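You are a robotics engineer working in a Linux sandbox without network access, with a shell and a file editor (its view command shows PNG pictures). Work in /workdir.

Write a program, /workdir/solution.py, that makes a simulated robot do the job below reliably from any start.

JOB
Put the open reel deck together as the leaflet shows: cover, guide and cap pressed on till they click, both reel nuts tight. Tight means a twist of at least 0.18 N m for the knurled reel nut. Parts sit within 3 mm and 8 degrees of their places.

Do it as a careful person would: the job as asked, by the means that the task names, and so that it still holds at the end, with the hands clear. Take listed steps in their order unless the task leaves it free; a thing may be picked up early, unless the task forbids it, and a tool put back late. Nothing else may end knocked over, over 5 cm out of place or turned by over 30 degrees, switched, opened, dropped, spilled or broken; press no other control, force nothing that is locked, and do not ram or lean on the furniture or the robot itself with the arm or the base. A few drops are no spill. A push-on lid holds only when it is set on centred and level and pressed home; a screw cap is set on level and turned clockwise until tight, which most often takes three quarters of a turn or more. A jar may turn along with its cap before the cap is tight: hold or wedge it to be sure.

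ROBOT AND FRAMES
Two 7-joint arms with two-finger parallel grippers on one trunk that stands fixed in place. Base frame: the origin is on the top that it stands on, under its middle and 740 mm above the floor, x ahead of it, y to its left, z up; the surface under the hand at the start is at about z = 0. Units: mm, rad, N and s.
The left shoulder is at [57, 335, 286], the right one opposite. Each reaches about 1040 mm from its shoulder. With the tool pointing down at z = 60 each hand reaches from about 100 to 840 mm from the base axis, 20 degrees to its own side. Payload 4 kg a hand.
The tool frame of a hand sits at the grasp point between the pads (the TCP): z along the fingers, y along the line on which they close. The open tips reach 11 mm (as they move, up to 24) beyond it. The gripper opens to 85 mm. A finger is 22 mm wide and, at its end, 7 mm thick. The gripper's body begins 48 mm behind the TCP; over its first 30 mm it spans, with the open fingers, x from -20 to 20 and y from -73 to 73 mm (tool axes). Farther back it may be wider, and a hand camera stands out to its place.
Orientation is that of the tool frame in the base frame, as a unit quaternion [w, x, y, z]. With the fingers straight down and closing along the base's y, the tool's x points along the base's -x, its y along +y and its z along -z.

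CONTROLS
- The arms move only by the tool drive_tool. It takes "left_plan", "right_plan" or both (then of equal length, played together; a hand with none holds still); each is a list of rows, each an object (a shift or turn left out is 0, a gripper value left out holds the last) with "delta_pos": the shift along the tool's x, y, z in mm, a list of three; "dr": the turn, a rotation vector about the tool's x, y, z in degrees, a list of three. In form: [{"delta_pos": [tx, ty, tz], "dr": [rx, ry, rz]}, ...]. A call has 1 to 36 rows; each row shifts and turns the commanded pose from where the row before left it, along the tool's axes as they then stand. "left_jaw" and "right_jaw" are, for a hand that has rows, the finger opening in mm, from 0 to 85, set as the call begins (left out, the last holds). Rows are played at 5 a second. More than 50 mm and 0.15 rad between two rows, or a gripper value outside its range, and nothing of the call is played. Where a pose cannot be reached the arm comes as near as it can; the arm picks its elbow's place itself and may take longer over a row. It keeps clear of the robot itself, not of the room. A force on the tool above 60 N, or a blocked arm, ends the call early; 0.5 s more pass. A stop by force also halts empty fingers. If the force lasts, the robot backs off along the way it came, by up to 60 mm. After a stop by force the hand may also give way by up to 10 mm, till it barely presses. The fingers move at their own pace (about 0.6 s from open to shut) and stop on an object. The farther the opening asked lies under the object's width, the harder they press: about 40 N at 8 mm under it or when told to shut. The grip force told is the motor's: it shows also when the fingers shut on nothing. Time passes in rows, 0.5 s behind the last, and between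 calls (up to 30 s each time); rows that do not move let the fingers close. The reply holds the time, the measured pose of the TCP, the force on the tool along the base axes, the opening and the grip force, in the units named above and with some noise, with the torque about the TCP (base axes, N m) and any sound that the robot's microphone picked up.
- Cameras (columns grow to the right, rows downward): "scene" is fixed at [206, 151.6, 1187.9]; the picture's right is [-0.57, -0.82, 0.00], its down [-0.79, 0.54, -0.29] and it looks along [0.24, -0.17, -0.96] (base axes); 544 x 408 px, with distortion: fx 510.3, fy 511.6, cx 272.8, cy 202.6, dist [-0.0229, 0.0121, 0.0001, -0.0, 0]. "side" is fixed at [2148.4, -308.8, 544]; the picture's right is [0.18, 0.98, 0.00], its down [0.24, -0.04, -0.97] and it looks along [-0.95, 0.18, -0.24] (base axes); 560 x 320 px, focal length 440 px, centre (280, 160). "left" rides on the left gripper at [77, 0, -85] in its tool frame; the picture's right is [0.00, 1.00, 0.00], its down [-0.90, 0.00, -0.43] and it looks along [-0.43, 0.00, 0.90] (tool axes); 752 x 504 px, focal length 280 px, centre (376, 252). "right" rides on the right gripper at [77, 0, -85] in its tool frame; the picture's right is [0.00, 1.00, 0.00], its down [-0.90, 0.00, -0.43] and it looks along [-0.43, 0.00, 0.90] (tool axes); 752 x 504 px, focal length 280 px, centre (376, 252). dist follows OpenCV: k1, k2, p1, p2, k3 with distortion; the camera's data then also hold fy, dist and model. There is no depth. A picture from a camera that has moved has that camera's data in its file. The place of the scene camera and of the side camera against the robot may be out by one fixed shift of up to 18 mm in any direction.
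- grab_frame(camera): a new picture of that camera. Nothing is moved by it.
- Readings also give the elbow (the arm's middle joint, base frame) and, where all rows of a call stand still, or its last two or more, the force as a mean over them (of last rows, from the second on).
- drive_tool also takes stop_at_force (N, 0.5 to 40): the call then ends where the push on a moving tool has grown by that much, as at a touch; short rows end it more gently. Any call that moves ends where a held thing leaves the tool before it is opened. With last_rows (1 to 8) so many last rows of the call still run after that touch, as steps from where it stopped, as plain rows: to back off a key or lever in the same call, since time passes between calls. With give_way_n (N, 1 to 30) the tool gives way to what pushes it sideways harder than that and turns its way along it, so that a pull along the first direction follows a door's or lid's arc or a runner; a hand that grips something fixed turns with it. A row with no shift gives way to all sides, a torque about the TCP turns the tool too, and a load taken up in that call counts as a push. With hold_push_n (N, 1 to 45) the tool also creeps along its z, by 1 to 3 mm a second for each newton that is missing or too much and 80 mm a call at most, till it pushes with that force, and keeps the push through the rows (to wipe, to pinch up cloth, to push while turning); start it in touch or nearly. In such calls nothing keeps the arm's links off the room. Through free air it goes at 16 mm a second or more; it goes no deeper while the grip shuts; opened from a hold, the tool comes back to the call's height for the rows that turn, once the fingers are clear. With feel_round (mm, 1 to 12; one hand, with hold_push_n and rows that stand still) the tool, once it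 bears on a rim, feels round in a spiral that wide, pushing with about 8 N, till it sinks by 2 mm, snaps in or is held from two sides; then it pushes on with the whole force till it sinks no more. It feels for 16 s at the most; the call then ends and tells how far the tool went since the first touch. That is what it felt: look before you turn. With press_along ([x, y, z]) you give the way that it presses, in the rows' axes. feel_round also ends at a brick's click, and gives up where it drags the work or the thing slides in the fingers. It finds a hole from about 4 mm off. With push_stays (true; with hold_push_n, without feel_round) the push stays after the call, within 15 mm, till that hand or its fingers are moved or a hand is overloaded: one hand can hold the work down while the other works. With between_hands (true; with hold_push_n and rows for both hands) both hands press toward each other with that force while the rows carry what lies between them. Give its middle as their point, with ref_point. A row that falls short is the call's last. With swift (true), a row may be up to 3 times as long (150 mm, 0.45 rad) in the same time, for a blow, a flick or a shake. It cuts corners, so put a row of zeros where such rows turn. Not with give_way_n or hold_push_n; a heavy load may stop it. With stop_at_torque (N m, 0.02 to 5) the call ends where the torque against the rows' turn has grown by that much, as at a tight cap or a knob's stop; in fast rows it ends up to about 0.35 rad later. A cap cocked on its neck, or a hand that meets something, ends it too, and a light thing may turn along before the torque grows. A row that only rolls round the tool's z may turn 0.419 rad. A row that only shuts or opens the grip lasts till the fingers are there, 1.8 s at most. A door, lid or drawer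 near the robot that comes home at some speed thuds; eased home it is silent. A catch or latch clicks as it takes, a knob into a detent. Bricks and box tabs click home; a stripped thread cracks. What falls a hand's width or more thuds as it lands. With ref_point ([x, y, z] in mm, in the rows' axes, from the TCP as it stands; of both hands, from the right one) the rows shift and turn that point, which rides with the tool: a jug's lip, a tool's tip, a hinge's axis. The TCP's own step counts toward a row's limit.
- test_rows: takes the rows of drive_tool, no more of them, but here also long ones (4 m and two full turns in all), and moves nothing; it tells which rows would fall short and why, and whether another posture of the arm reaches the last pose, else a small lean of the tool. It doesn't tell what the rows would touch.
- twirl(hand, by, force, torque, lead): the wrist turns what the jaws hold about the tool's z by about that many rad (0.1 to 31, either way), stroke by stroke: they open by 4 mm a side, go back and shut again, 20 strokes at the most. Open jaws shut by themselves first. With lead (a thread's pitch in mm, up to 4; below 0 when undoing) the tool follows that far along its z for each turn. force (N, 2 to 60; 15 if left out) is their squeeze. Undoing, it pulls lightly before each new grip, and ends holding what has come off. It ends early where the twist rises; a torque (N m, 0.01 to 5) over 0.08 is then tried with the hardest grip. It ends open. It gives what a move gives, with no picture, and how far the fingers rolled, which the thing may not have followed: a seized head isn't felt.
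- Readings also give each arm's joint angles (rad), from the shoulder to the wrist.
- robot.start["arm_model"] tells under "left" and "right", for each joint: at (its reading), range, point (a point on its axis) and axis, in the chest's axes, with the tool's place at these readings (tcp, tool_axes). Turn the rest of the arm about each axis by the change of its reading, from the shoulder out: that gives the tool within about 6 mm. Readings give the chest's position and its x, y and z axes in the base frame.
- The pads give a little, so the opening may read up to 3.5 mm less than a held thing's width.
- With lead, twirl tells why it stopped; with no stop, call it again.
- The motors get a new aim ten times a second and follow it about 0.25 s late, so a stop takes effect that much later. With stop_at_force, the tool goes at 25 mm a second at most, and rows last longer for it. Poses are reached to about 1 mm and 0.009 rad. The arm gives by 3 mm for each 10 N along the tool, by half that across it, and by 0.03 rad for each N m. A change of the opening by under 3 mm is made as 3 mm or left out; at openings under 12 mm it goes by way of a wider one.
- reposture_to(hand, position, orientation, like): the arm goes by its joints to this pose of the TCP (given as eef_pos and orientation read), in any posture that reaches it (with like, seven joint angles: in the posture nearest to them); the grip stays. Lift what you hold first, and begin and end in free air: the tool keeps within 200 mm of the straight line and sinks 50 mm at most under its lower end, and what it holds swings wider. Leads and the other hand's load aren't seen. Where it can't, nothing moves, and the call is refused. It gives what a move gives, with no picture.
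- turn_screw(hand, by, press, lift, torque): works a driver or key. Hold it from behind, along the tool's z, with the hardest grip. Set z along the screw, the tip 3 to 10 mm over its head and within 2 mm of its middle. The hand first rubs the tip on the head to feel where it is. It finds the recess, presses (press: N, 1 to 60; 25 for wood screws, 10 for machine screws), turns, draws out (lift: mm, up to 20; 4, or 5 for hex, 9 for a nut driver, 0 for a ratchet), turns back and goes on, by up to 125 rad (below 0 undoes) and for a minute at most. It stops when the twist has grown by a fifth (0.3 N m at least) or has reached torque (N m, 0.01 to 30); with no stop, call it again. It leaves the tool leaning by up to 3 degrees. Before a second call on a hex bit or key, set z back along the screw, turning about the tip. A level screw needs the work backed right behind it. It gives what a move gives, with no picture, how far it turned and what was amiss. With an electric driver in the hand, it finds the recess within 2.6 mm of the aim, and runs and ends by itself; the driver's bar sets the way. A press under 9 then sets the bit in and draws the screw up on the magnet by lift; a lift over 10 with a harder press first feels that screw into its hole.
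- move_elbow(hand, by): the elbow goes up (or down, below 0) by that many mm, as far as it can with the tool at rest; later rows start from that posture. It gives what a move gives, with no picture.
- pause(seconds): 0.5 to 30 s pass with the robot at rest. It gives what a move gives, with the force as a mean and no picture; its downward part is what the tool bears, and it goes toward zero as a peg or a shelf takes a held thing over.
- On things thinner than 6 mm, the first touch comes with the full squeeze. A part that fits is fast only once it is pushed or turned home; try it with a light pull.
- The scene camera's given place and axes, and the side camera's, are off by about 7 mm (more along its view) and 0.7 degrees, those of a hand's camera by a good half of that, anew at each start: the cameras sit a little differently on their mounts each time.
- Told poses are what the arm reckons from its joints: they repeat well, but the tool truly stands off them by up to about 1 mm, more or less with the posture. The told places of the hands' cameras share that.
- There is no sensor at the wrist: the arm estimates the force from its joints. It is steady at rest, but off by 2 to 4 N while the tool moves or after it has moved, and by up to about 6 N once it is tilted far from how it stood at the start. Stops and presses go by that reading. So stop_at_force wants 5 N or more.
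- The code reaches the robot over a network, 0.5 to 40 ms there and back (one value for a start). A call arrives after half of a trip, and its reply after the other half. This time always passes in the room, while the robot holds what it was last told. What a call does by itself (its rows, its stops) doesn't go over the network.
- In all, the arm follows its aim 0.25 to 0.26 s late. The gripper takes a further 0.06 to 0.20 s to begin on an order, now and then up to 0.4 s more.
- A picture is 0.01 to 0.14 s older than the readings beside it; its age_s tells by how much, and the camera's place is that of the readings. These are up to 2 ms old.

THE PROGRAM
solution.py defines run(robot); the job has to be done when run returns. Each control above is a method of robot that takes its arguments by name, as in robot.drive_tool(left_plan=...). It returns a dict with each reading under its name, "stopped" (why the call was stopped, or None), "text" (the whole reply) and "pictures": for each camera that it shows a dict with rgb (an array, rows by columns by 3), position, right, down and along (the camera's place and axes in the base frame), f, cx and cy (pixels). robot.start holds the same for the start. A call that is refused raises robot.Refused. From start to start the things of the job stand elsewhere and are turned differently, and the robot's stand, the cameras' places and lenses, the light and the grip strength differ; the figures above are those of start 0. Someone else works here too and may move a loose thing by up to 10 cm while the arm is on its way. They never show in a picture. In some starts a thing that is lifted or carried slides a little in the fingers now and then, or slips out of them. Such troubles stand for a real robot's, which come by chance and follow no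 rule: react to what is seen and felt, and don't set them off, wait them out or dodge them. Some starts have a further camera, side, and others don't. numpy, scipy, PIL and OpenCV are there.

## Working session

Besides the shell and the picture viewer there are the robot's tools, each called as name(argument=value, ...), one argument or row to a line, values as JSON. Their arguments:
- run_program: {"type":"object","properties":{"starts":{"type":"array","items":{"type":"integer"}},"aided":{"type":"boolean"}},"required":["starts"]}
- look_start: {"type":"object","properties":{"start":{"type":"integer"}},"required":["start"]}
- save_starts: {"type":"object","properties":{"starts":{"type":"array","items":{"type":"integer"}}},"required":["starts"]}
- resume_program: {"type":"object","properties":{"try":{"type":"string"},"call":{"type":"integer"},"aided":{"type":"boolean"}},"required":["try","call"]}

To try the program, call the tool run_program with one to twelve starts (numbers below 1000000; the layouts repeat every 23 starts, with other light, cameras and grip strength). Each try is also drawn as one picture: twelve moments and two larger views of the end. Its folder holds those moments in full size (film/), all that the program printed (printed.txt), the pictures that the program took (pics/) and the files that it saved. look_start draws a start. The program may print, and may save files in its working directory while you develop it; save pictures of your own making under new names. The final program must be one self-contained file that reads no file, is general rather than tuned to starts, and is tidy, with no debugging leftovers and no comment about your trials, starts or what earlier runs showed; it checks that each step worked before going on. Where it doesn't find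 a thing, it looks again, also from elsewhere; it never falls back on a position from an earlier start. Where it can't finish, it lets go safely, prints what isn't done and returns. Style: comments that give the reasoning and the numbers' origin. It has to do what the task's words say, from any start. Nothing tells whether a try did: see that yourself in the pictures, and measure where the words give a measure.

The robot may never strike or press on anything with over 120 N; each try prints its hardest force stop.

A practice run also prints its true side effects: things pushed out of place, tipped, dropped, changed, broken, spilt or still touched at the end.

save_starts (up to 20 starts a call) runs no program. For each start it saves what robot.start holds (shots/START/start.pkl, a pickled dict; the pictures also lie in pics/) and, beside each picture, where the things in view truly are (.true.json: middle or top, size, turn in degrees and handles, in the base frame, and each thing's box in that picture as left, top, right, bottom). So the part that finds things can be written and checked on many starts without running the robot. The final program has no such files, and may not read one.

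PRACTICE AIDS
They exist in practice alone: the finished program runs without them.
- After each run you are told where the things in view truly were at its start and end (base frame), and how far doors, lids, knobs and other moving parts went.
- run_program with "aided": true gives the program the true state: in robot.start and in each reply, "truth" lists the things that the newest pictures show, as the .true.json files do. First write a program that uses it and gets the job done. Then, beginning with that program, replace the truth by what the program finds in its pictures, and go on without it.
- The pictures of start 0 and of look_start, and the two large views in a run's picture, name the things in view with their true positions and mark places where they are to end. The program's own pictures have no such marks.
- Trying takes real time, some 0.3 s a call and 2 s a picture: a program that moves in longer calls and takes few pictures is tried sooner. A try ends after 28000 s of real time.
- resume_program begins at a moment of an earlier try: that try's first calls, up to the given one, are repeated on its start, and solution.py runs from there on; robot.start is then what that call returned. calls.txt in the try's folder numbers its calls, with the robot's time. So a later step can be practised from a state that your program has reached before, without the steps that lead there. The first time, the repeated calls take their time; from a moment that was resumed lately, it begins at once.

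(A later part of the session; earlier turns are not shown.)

run_program(
  starts=[2001,2002,2003,2004,2005,2006,2007,2008,2009,2010,2011,2012],
  aided=false,
)

```text
start 2001: the program ran to its end; ended at 1337 s after 398 calls; force stops 0; side effects: none; picture: runs/034_start2001/film.png
truly, at the start (base frame, mm): open reel deck middle [507.0, 26.0, 53.0], turned 43.0 degrees; reel platter middle [171.0, -179.0, 16.0], turned -50.0 degrees; silver tape reel middle [237.0, -153.0, 50.0], turned 33.0 degrees; reel platter middle [794.0, 301.0, 15.0], turned 114.0 degrees; empty red reel middle [680.0, 268.0, 50.0], turned 68.0 degrees; rubber pinch roller middle [918.0, 243.0, 7.0], turned 91.0 degrees; knurled reel nut middle [441.0, -225.0, 18.0], turned -28.0 degrees; knurled reel nut middle [690.0, 153.0, 18.0], turned 20.0 degrees; roller cap middle [242.0, -339.0, 7.0], turned 40.0 degrees; brass tape guide middle [161.0, -346.0, 9.0], turned -63.0 degrees; head cover middle [775.0, 211.0, 21.0], turned -29.0 degrees; reel board middle [297.0, -198.0, 27.0], turned 53.0 degrees; blue synth lead middle [624.0, 533.0, 2.0]; green synth lead middle [656.0, 566.0, 2.0]; white synth lead middle [689.0, 598.0, 2.0]; blue synth plug middle [697.0, 442.0, 7.0], turned 45.0 degrees
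truly, at the end (base frame, mm): open reel deck middle [507.0, 26.0, 53.0], turned 43.0 degrees; reel platter middle [416.0, 6.0, 77.0], turned -43.0 degrees; silver tape reel middle [416.0, 7.0, 90.0], turned 162.0 degrees; reel platter middle [533.0, 115.0, 77.0], turned -129.0 degrees; empty red reel middle [533.0, 115.0, 90.0], turned -77.0 degrees; rubber pinch roller middle [609.0, 30.0, 77.0], turned 105.0 degrees; knurled reel nut middle [415.0, 6.0, 104.0], turned -30.0 degrees; knurled reel nut middle [533.0, 115.0, 104.0], turned 109.0 degrees; roller cap middle [609.0, 30.0, 91.0], turned -156.0 degrees; brass tape guide middle [484.0, -75.0, 79.0], turned -151.0 degrees; head cover middle [544.0, -15.0, 80.0], turned 43.0 degrees; blue synth lead middle [624.0, 533.0, 2.0]; reel deck leaflet middle [241.0, 225.0, 133.0], turned 33.0 degrees; green synth lead middle [656.0, 566.0, 2.0]
The deck is put together.

start 2002: the program ran to its end; ended at 1350 s after 414 calls; force stops 0; side effects: none; picture: runs/034_start2002/film.png
truly, at the start (base frame, mm): open reel deck middle [448.0, -15.0, 53.0], turned 51.0 degrees; reel platter middle [168.0, -337.0, 15.0], turned 156.0 degrees; silver tape reel middle [167.0, -203.0, 50.0], turned 29.0 degrees; reel platter middle [586.0, 311.0, 16.0], turned 44.0 degrees; empty red reel middle [606.0, 242.0, 50.0], turned 66.0 degrees; rubber pinch roller middle [720.0, 86.0, 16.0], turned 38.0 degrees; knurled reel nut middle [95.0, -251.0, 18.0], turned 133.0 degrees; knurled reel nut middle [847.0, 245.0, 9.0], turned 77.0 degrees; roller cap middle [415.0, -279.0, 7.0], turned 55.0 degrees; brass tape guide middle [272.0, -409.0, 18.0], turned 83.0 degrees; head cover middle [721.0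, 277.0, 19.0], turned -24.0 degrees; reel deck leaflet middle [195.0, 205.0, 133.0], turned 45.0 degrees; reel board middle [223.0, -253.0, 27.0], turned 49.0 degrees; roller board middle [660.0, 190.0, 27.0], turned 46.0 degrees
truly, at the end (base frame, mm): open reel deck middle [448.0, -15.0, 53.0], turned 51.0 degrees; reel platter middle [360.0, -47.0, 77.0], turned 77.0 degrees; silver tape reel middle [361.0, -48.0, 90.0], turned 51.0 degrees; reel platter middle [461.0, 77.0, 77.0], turned -96.0 degrees; empty red reel middle [462.0, 77.0, 90.0], turned 170.0 degrees; rubber pinch roller middle [548.0, 5.0, 77.0], turned -178.0 degrees; knurled reel nut middle [361.0, -47.0, 104.0], turned -74.0 degrees; knurled reel nut middle [461.0, 78.0, 104.0], turned 161.0 degrees; roller cap middle [549.0, 5.0, 91.0], turned 96.0 degrees; brass tape guide middle [440.0, -117.0, 79.0], turned 90.0 degrees; head cover middle [491.0, -49.0, 80.0], turned -129.0 degrees; blue synth lead middle [588.0, 498.0, 2.0]; green synth lead middle [621.0, 530.0, 2.0]; white synth lead middle [653.0, 563.0, 2.0]; blue synth plug middle [661.0, 407.0, 7.0], turned 45.0 degrees; blue synth plug middle [679.0, 425.0, 7.0], turned 45.0 degrees
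The deck is put together.

start 2003: the program ran to its end; ended at 1322 s after 410 calls; force stops 0; side effects: none; picture: runs/034_start2003/film.png
truly, at the start (base frame, mm): open reel deck middle [465.0, 3.0, 53.0], turned 44.0 degrees; reel platter middle [313.0, -191.0, 16.0], turned 88.0 degrees; silver tape reel middle [195.0, -171.0, 50.0], turned 25.0 degrees; reel platter middle [871.0, 291.0, 7.0], turned 100.0 degrees; empty red reel middle [654.0, 279.0, 50.0], turned 65.0 degrees; rubber pinch roller middle [631.0, 175.0, 16.0], turned -170.0 degrees; knurled reel nut middle [474.0, -233.0, 9.0], turned 110.0 degrees; knurled reel nut middle [584.0, 342.0, 9.0], turned 19.0 degrees; roller cap middle [232.0, -339.0, 16.0], turned 135.0 degrees; brass tape guide middle [281.0, -429.0, 9.0], turned -169.0 degrees; head cover middle [810.0, 140.0, 21.0], turned -156.0 degrees; reel deck leaflet middle [237.0, 261.0, 133.0], turned 49.0 degrees; reel board middle [248.0, -224.0, 27.0], turned 45.0 degrees
truly, at the end (base frame, mm): open reel deck middle [465.0, 3.0, 53.0], turned 44.0 degrees; reel platter middle [374.0, -17.0, 77.0], turned -171.0 degrees; silver tape reel middle [375.0, -18.0, 90.0], turned 164.0 degrees; reel platter middle [489.0, 93.0, 77.0], turned 102.0 degrees; empty red reel middle [489.0, 93.0, 90.0], turned 164.0 degrees; rubber pinch roller middle [567.0, 10.0, 77.0], turned -120.0 degrees; knurled reel nut middle [489.0, 93.0, 104.0], turned -136.0 degrees; knurled reel nut middle [374.0, -18.0, 104.0], turned -4.0 degrees; roller cap middle [567.0, 9.0, 91.0], turned 136.0 degrees; brass tape guide middle [444.0, -98.0, 79.0], turned -52.0 degrees; head cover middle [503.0, -37.0, 80.0], turned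 -136.0 degrees; reel deck leaflet middle [237.0, 261.0, 133.0], turned 49.0 degrees; blue synth lead middle [624.0, 533.0, 2.0]; green synth lead middle [656.0, 566.0, 2.0]
The deck is put together.

start 2004: the program ran to its end; ended at 1240 s after 390 calls; force stops 0; side effects: none; picture: runs/034_start2004/film.png
truly, at the start (base frame, mm): open reel deck middle [487.0, 19.0, 53.0], turned 47.0 degrees; reel platter middle [309.0, -377.0, 16.0], turned 117.0 degrees; silver tape reel middle [246.0, -168.0, 50.0], turned 21.0 degrees; reel platter middle [638.0, 183.0, 16.0], turned 31.0 degrees; empty red reel middle [647.0, 283.0, 50.0], turned 64.0 degrees; rubber pinch roller middle [590.0, 347.0, 13.0], turned 9.0 degrees; knurled reel nut middle [425.0, -233.0, 18.0], turned 41.0 degrees; knurled reel nut middle [779.0, 372.0, 9.0], turned 45.0 degrees; roller cap middle [279.0, -93.0, 16.0], turned -13.0 degrees; brass tape guide middle [375.0, -213.0, 18.0], turned -171.0 degrees; head cover middle [883.0, 243.0, 12.0], turned -50.0 degrees; reel deck leaflet middle [230.0, 255.0, 133.0], turned 45.0 degrees; reel board middle [296.0, -225.0, 27.0], turned 41.0 degrees; roller board middle [699.0, 229.0, 27.0], turned 44.0 degrees
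truly, at the end (base frame, mm): open reel deck middle [487.0, 19.0, 53.0], turned 47.0 degrees; reel platter middle [397.0, -7.0, 77.0], turned 167.0 degrees; silver tape reel middle [397.0, -6.0, 90.0], turned 167.0 degrees; reel platter middle [507.0, 110.0, 77.0], turned 120.0 degrees; empty red reel middle [507.0, 110.0, 90.0], turned 166.0 degrees; rubber pinch roller middle [588.0, 31.0, 77.0], turned 47.0 degrees; knurled reel nut middle [397.0, -6.0, 104.0], turned 41.0 degrees; knurled reel nut middle [507.0, 110.0, 104.0], turned 152.0 degrees; roller cap middle [588.0, 31.0, 91.0], turned 175.0 degrees; brass tape guide middle [471.0, -82.0, 79.0], turned -160.0 degrees; head cover middle [527.0, -19.0, 80.0], turned 47.0 degrees; blue synth lead middle [624.0, 533.0, 2.0]; reel deck leaflet middle [230.0, 255.0, 133.0], turned 45.0 degrees; green synth lead middle [656.0, 566.0, 2.0]
The deck is put together.

start 2005: the program ran to its end; ended at 1344 s after 437 calls; force stops 0; side effects: none; picture: runs/034_start2005/film.png
truly, at the start (base frame, mm): open reel deck middle [489.0, -1.0, 53.0], turned 36.0 degrees; reel platter middle [203.0, -321.0, 12.0], turned 162.0 degrees; silver tape reel middle [209.0, -171.0, 50.0], turned 27.0 degrees; reel platter middle [808.0, 286.0, 12.0], turned 31.0 degrees; empty red reel middle [651.0, 281.0, 50.0], turned 64.0 degrees; rubber pinch roller middle [559.0, 295.0, 16.0], turned -18.0 degrees; knurled reel nut middle [300.0, -162.0, 18.0], turned 92.0 degrees; knurled reel nut middle [877.0, 216.0, 9.0], turned -105.0 degrees; roller cap middle [410.0, -274.0, 16.0], turned -65.0 degrees; brass tape guide middle [254.0, -91.0, 18.0], turned -49.0 degrees; head cover middle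 [686.0, 172.0, 21.0], turned -160.0 degrees; reel deck leaflet middle [256.0, 258.0, 133.0], turned 46.0 degrees; reel board middle [264.0, -222.0, 27.0], turned 47.0 degrees
truly, at the end (base frame, mm): open reel deck middle [489.0, -1.0, 53.0], turned 36.0 degrees; reel platter middle [396.0, -9.0, 77.0], turned 87.0 degrees; silver tape reel middle [396.0, -9.0, 90.0], turned 156.0 degrees; reel platter middle [525.0, 85.0, 77.0], turned 177.0 degrees; empty red reel middle [526.0, 85.0, 90.0], turned 36.0 degrees; rubber pinch roller middle [590.0, -9.0, 77.0], turned -42.0 degrees; knurled reel nut middle [396.0, -9.0, 104.0], turned 8.0 degrees; knurled reel nut middle [525.0, 85.0, 104.0], turned 11.0 degrees; roller cap middle [591.0, -8.0, 91.0], turned -133.0 degrees; brass tape guide middle [454.0, -98.0, 79.0], turned 69.0 degrees; head cover middle [521.0, -45.0, 80.0], turned -144.0 degrees; reel deck leaflet middle [256.0, 258.0, 133.0], turned 46.0 degrees; blue synth lead middle [624.0, 533.0, 2.0]; green synth lead middle [656.0, 566.0, 2.0]
the fingers did not shut properly on the tape guide; trying again
the tape guide is not where it was; trying again
the take-up platter left the fingers; trying again
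The deck is put together.

start 2006: the program ran to its end; ended at 1232 s after 374 calls; force stops 0; side effects: none; picture: runs/034_start2006/film.png
truly, at the start (base frame, mm): open reel deck middle [489.0, -10.0, 53.0], turned 49.0 degrees; reel platter middle [249.0, -311.0, 16.0], turned -136.0 degrees; silver tape reel middle [222.0, -155.0, 50.0], turned 21.0 degrees; reel platter middle [792.0, 378.0, 7.0], turned 60.0 degrees; empty red reel middle [627.0, 276.0, 50.0], turned 63.0 degrees; rubber pinch roller middle [897.0, 218.0, 7.0], turned 49.0 degrees; knurled reel nut middle [313.0, -393.0, 14.0], turned -93.0 degrees; knurled reel nut middle [755.0, 227.0, 18.0], turned -102.0 degrees; roller cap middle [188.0, -367.0, 7.0], turned 53.0 degrees; brass tape guide middle [402.0, -240.0, 18.0], turned 37.0 degrees; head cover middle [709.0, 337.0, 20.0], turned 70.0 degrees; reel deck leaflet middle [234.0, 249.0, 133.0], turned 48.0 degrees; reel board middle [271.0, -212.0, 27.0], turned 41.0 degrees
truly, at the end (base frame, mm): open reel deck middle [489.0, -10.0, 53.0], turned 49.0 degrees; reel platter middle [400.0, -39.0, 77.0], turned -102.0 degrees; silver tape reel middle [401.0, -39.0, 90.0], turned 48.0 degrees; reel platter middle [506.0, 81.0, 77.0], turned 79.0 degrees; empty red reel middle [505.0, 81.0, 90.0], turned -72.0 degrees; rubber pinch roller middle [590.0, 5.0, 77.0], turned 38.0 degrees; knurled reel nut middle [400.0, -39.0, 104.0], turned -34.0 degrees; knurled reel nut middle [505.0, 81.0, 104.0], turned 16.0 degrees; roller cap middle [590.0, 5.0, 91.0], turned 28.0 degrees; brass tape guide middle [476.0, -113.0, 79.0], turned 46.0 degrees; head cover middle [530.0, -47.0, 80.0], turned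 49.0 degrees; blue synth lead middle [624.0, 533.0, 2.0]; reel deck leaflet middle [234.0, 249.0, 133.0], turned 48.0 degrees; green synth lead middle [656.0, 566.0, 2.0]
the tape guide left the fingers; trying again
The deck is put together.

start 2007: the program ran to its end; ended at 1275 s after 401 calls; force stops 0; side effects: none; picture: runs/034_start2007/film.png
truly, at the start (base frame, mm): open reel deck middle [482.0, 22.0, 53.0], turned 40.0 degrees; reel platter middle [328.0, -298.0, 16.0], turned 59.0 degrees; silver tape reel middle [246.0, -165.0, 50.0], turned 19.0 degrees; reel platter middle [770.0, 263.0, 16.0], turned 168.0 degrees; empty red reel middle [650.0, 271.0, 50.0], turned 67.0 degrees; rubber pinch roller middle [775.0, 129.0, 16.0], turned 64.0 degrees; knurled reel nut middle [269.0, -100.0, 18.0], turned -56.0 degrees; knurled reel nut middle [850.0, 355.0, 9.0], turned 58.0 degrees; roller cap middle [326.0, -384.0, 16.0], turned -142.0 degrees; brass tape guide middle [404.0, -183.0, 12.0], turned -53.0 degrees; head cover middle [673.0, 160.0, 21.0], turned 96.0 degrees; reel board middle [293.0, -223.0, 27.0], turned 39.0 degrees; blue synth lead middle [624.0, 533.0, 2.0]; green synth lead middle [656.0, 566.0, 2.0]; white synth lead middle [689.0, 598.0, 2.0]
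truly, at the end (base frame, mm): open reel deck middle [482.0, 22.0, 53.0], turned 40.0 degrees; reel platter middle [390.0, 9.0, 77.0], turned 126.0 degrees; silver tape reel middle [390.0, 7.0, 90.0], turned 160.0 degrees; reel platter middle [513.0, 110.0, 77.0], turned -72.0 degrees; empty red reel middle [513.0, 110.0, 90.0], turned 159.0 degrees; rubber pinch roller middle [584.0, 21.0, 77.0], turned -132.0 degrees; knurled reel nut middle [390.0, 8.0, 104.0], turned -140.0 degrees; knurled reel nut middle [513.0, 110.0, 104.0], turned 160.0 degrees; roller cap middle [584.0, 21.0, 91.0], turned -102.0 degrees; brass tape guide middle [454.0, -77.0, 79.0], turned -87.0 degrees; head cover middle [517.0, -20.0, 80.0], turned -140.0 degrees; reel deck leaflet middle [263.0, 245.0, 133.0], turned 57.0 degrees; blue synth lead middle [624.0, 533.0, 2.0]; green synth lead middle [656.0, 566.0, 2.0]
The deck is put together.

start 2008: the program ran to its end; ended at 1504 s after 488 calls; force stops 0; side effects: none; picture: runs/034_start2008/film.png
truly, at the start (base frame, mm): open reel deck middle [501.0, 5.0, 53.0], turned 49.0 degrees; reel platter middle [325.0, -209.0, 16.0], turned 36.0 degrees; silver tape reel middle [229.0, -130.0, 50.0], turned 23.0 degrees; reel platter middle [775.0, 324.0, 13.0], turned -122.0 degrees; empty red reel middle [647.0, 299.0, 50.0], turned 63.0 degrees; rubber pinch roller middle [800.0, 129.0, 16.0], turned -14.0 degrees; knurled reel nut middle [380.0, -315.0, 14.0], turned -3.0 degrees; knurled reel nut middle [758.0, 52.0, 9.0], turned 126.0 degrees; roller cap middle [147.0, -179.0, 16.0], turned -120.0 degrees; brass tape guide middle [260.0, -86.0, 18.0], turned -83.0 degrees; head cover middle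 [634.0, 393.0, 21.0], turned 161.0 degrees; reel deck leaflet middle [258.0, 229.0, 133.0], turned 47.0 degrees; reel board middle [280.0, -186.0, 27.0], turned 43.0 degrees; roller board middle [698.0, 245.0, 27.0], turned 43.0 degrees; blue synth plug middle [697.0, 442.0, 7.0], turned 45.0 degrees; blue synth lead middle [624.0, 533.0, 2.0]
truly, at the end (base frame, mm): open reel deck middle [501.0, 5.0, 53.0], turned 49.0 degrees; reel platter middle [413.0, -24.0, 77.0], turned -95.0 degrees; silver tape reel middle [413.0, -24.0, 90.0], turned 49.0 degrees; reel platter middle [516.0, 97.0, 77.0], turned 45.0 degrees; empty red reel middle [516.0, 97.0, 90.0], turned 49.0 degrees; rubber pinch roller middle [602.0, 21.0, 77.0], turned 164.0 degrees; knurled reel nut middle [413.0, -24.0, 104.0], turned 25.0 degrees; knurled reel nut middle [517.0, 97.0, 104.0], turned 61.0 degrees; roller cap middle [602.0, 21.0, 91.0], turned -55.0 degrees; brass tape guide middle [490.0, -97.0, 79.0], turned 127.0 degrees; head cover middle [543.0, -31.0, 80.0], turned 50.0 degrees; blue synth lead middle [624.0, 533.0, 2.0]; reel deck leaflet middle [258.0, 229.0, 133.0], turned 47.0 degrees; green synth lead middle [656.0, 566.0, 2.0]
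the roller cap left the fingers; trying again
the take-up platter is not where it was; trying again
the supply nut left the fingers; trying again
The deck is put together.

start 2009: the program ran to its end; ended at 1165 s after 344 calls; force stops 0; side effects: none; picture: runs/034_start2009/film.png
truly, at the start (base frame, mm): open reel deck middle [484.0, 4.0, 53.0], turned 40.0 degrees; reel platter middle [296.0, -259.0, 16.0], turned 179.0 degrees; silver tape reel middle [213.0, -178.0, 50.0], turned 29.0 degrees; reel platter middle [787.0, 376.0, 7.0], turned -123.0 degrees; empty red reel middle [632.0, 274.0, 50.0], turned 66.0 degrees; rubber pinch roller middle [788.0, 120.0, 16.0], turned 49.0 degrees; knurled reel nut middle [364.0, -335.0, 18.0], turned -144.0 degrees; knurled reel nut middle [595.0, 202.0, 18.0], turned 148.0 degrees; roller cap middle [377.0, -237.0, 16.0], turned 69.0 degrees; brass tape guide middle [233.0, -87.0, 18.0], turned -70.0 degrees; head cover middle [601.0, 360.0, 21.0], turned -29.0 degrees; reel deck leaflet middle [263.0, 262.0, 133.0], turned 52.0 degrees; reel board middle [270.0, -227.0, 27.0], turned 49.0 degrees; roller board middle [686.0, 222.0, 27.0], turned 46.0 degrees
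truly, at the end (base frame, mm): open reel deck middle [484.0, 4.0, 53.0], turned 40.0 degrees; reel platter middle [392.0, -11.0, 77.0], turned -142.0 degrees; silver tape reel middle [392.0, -11.0, 90.0], turned 161.0 degrees; reel platter middle [513.0, 92.0, 77.0], turned 10.0 degrees; empty red reel middle [514.0, 92.0, 90.0], turned -80.0 degrees; rubber pinch roller middle [586.0, 4.0, 77.0], turned 89.0 degrees; knurled reel nut middle [392.0, -11.0, 104.0], turned -147.0 degrees; knurled reel nut middle [514.0, 92.0, 104.0], turned -101.0 degrees; roller cap middle [586.0, 4.0, 91.0], turned 171.0 degrees; brass tape guide middle [456.0, -95.0, 79.0], turned 72.0 degrees; head cover middle [519.0, -38.0, 80.0], turned 40.0 degrees; reel deck leaflet middle [263.0, 262.0, 133.0], turned 52.0 degrees; blue synth lead middle [624.0, 533.0, 2.0]; green synth lead middle [656.0, 566.0, 2.0]
The deck is put together.

start 2010: the program ran to its end; ended at 1322 s after 416 calls; force stops 0; side effects: none; picture: runs/034_start2010/film.png
truly, at the start (base frame, mm): open reel deck middle [472.0, 13.0, 53.0], turned 51.0 degrees; reel platter middle [158.0, -296.0, 7.0], turned 161.0 degrees; silver tape reel middle [216.0, -159.0, 50.0], turned 25.0 degrees; reel platter middle [655.0, 376.0, 16.0], turned 30.0 degrees; empty red reel middle [663.0, 291.0, 50.0], turned 67.0 degrees; rubber pinch roller middle [703.0, 131.0, 16.0], turned -9.0 degrees; knurled reel nut middle [125.0, -126.0, 14.0], turned 119.0 degrees; knurled reel nut middle [554.0, 233.0, 9.0], turned -95.0 degrees; roller cap middle [378.0, -228.0, 16.0], turned 137.0 degrees; brass tape guide middle [200.0, -47.0, 14.0], turned -97.0 degrees; head cover middle [785.0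, 79.0, 20.0], turned -45.0 degrees; reel deck leaflet middle [261.0, 236.0, 133.0], turned 42.0 degrees; reel board middle [269.0, -212.0, 27.0], turned 45.0 degrees; roller board middle [718.0, 240.0, 27.0], turned 47.0 degrees
truly, at the end (base frame, mm): open reel deck middle [472.0, 13.0, 53.0], turned 51.0 degrees; reel platter middle [385.0, -21.0, 77.0], turned 89.0 degrees; silver tape reel middle [385.0, -20.0, 90.0], turned 52.0 degrees; reel platter middle [484.0, 105.0, 77.0], turned 97.0 degrees; empty red reel middle [484.0, 105.0, 90.0], turned -69.0 degrees; rubber pinch roller middle [573.0, 32.0, 77.0], turned 176.0 degrees; knurled reel nut middle [384.0, -20.0, 104.0], turned 112.0 degrees; knurled reel nut middle [484.0, 105.0, 104.0], turned 178.0 degrees; roller cap middle [572.0, 32.0, 91.0], turned 96.0 degrees; brass tape guide middle [464.0, -90.0, 79.0], turned -14.0 degrees; head cover middle [515.0, -22.0, 80.0], turned -129.0 degrees; blue synth lead middle [624.0, 533.0, 2.0]; reel deck leaflet middle [261.0, 236.0, 133.0], turned 42.0 degrees; green synth lead middle [656.0, 566.0, 2.0]
The deck is put together.

start 2011: the program ran to its end; ended at 1368 s after 444 calls; force stops 0; side effects: none; picture: runs/034_start2011/film.png
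truly, at the start (base frame, mm): open reel deck middle [477.0, 18.0, 53.0], turned 45.0 degrees; reel platter middle [219.0, -244.0, 16.0], turned 134.0 degrees; silver tape reel middle [211.0, -168.0, 50.0], turned 23.0 degrees; reel platter middle [750.0, 301.0, 16.0], turned -157.0 degrees; empty red reel middle [662.0, 297.0, 50.0], turned 61.0 degrees; rubber pinch roller middle [681.0, 166.0, 16.0], turned 148.0 degrees; knurled reel nut middle [337.0, -254.0, 18.0], turned 154.0 degrees; knurled reel nut middle [728.0, 29.0, 9.0], turned -28.0 degrees; roller cap middle [224.0, -69.0, 16.0], turned 157.0 degrees; brass tape guide middle [350.0, -147.0, 12.0], turned -58.0 degrees; head cover middle [825.0, 121.0, 19.0], turned 116.0 degrees; reel deck leaflet middle [251.0, 240.0, 133.0], turned 42.0 degrees; reel board middle [262.0, -223.0, 27.0], turned 43.0 degrees
truly, at the end (base frame, mm): open reel deck middle [477.0, 18.0, 53.0], turned 45.0 degrees; reel platter middle [387.0, -5.0, 77.0], turned 176.0 degrees; silver tape reel middle [387.0, -5.0, 90.0], turned 164.0 degrees; reel platter middle [500.0, 107.0, 77.0], turned 176.0 degrees; empty red reel middle [500.0, 108.0, 90.0], turned 165.0 degrees; rubber pinch roller middle [579.0, 26.0, 77.0], turned -99.0 degrees; knurled reel nut middle [387.0, -5.0, 104.0], turned 79.0 degrees; knurled reel nut middle [500.0, 108.0, 104.0], turned -107.0 degrees; roller cap middle [579.0, 26.0, 91.0], turned 129.0 degrees; brass tape guide middle [458.0, -84.0, 79.0], turned -177.0 degrees; head cover middle [516.0, -21.0, 80.0], turned 45.0 degrees; blue synth lead middle [624.0, 533.0, 2.0]; reel deck leaflet middle [251.0, 240.0, 133.0], turned 42.0 degrees; green synth lead middle [656.0, 566.0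, 2.0]
the supply nut has been moved; trying again
The deck is put together.

start 2012: the program ran to its end; ended at 1188 s after 369 calls; force stops 0; side effects: none; picture: runs/034_start2012/film.png
truly, at the start (base frame, mm): open reel deck middle [474.0, -2.0, 53.0], turned 42.0 degrees; reel platter middle [341.0, -318.0, 16.0], turned 74.0 degrees; silver tape reel middle [206.0, -148.0, 50.0], turned 24.0 degrees; reel platter middle [834.0, 284.0, 7.0], turned 69.0 degrees; empty red reel middle [644.0, 277.0, 50.0], turned 64.0 degrees; rubber pinch roller middle [661.0, 372.0, 16.0], turned -28.0 degrees; knurled reel nut middle [204.0, -245.0, 18.0], turned 5.0 degrees; knurled reel nut middle [735.0, 207.0, 18.0], turned -38.0 degrees; roller cap middle [289.0, -426.0, 7.0], turned 132.0 degrees; brass tape guide middle [253.0, -403.0, 9.0], turned 157.0 degrees; head cover middle [594.0, 195.0, 21.0], turned 170.0 degrees; reel deck leaflet middle [253.0, 232.0, 133.0], turned 51.0 degrees; reel board middle [258.0, -202.0, 27.0], turned 44.0 degrees; roller board middle [696.0, 223.0, 27.0], turned 44.0 degrees
truly, at the end (base frame, mm): open reel deck middle [474.0, -2.0, 53.0], turned 42.0 degrees; reel platter middle [383.0, -20.0, 77.0], turned 177.0 degrees; silver tape reel middle [383.0, -20.0, 90.0], turned 161.0 degrees; reel platter middle [502.0, 87.0, 77.0], turned 53.0 degrees; empty red reel middle [502.0, 86.0, 90.0], turned -79.0 degrees; rubber pinch roller middle [577.0, 1.0, 77.0], turned 51.0 degrees; knurled reel nut middle [383.0, -20.0, 104.0], turned -90.0 degrees; knurled reel nut middle [502.0, 87.0, 104.0], turned 43.0 degrees; roller cap middle [577.0, 1.0, 91.0], turned -127.0 degrees; brass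 tape guide middle [450.0, -102.0, 79.0], turned -133.0 degrees; head cover middle [511.0, -43.0, 80.0], turned 41.0 degrees; blue synth lead middle [624.0, 533.0, 2.0]; reel deck leaflet middle [253.0, 232.0, 133.0], turned 51.0 degrees; green synth lead middle [656.0, 566.0, 2.0]
The deck is put together.
```

View /workdir/runs/034_start2008/film.png

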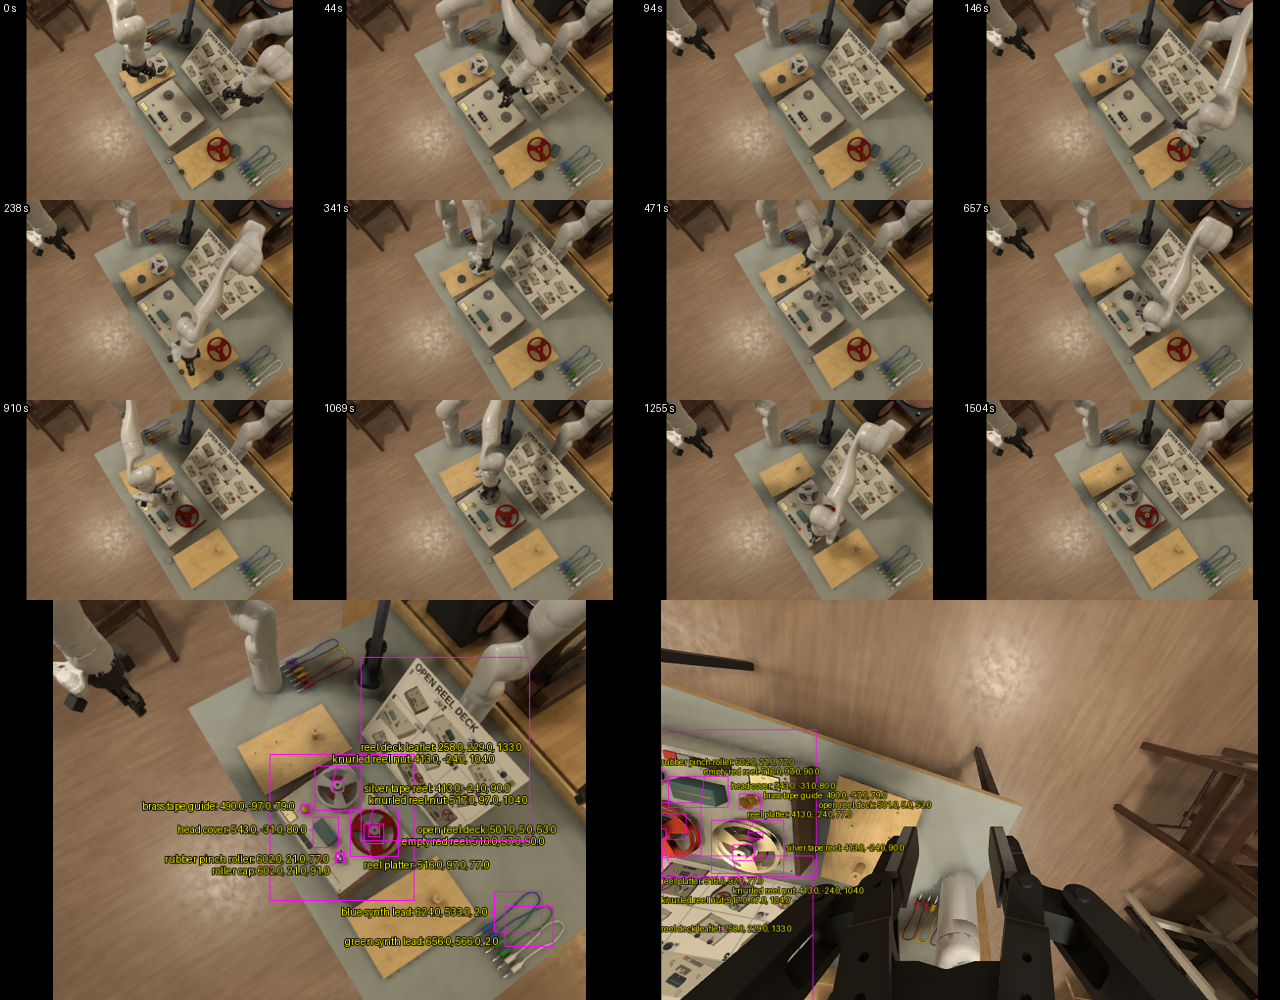

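```bash
cd /workdir; ls runs/034_start2008 runs/034_start2008/film; ls runs/034_start2008/pics | tail -5; cat runs/034_start2008/printed.txt; tail -5 runs/034_start2008/calls.txt
```

```text
runs/034_start2008:
calls.txt
film
film.png
pics
printed.txt
solution.py

runs/034_start2008/film:
00_0s.png
01_44s.png
02_94s.png
03_146s.png
04_238s.png
05_341s.png
06_471s.png
07_657s.png
08_910s.png
09_1069s.png
10_1255s.png
11_1504s.png
522_left.png
540_left.json
540_left.png
542_left.json
542_left.png
the roller cap left the fingers; trying again
the take-up platter is not where it was; trying again
the supply nut left the fingers; trying again
The deck is put together.
484 1495.3 s drive_tool
485 1495.3 s grab_frame
486 1499.0 s drive_tool
487 1499.0 s grab_frame
488 1503.5 s drive_tool
```

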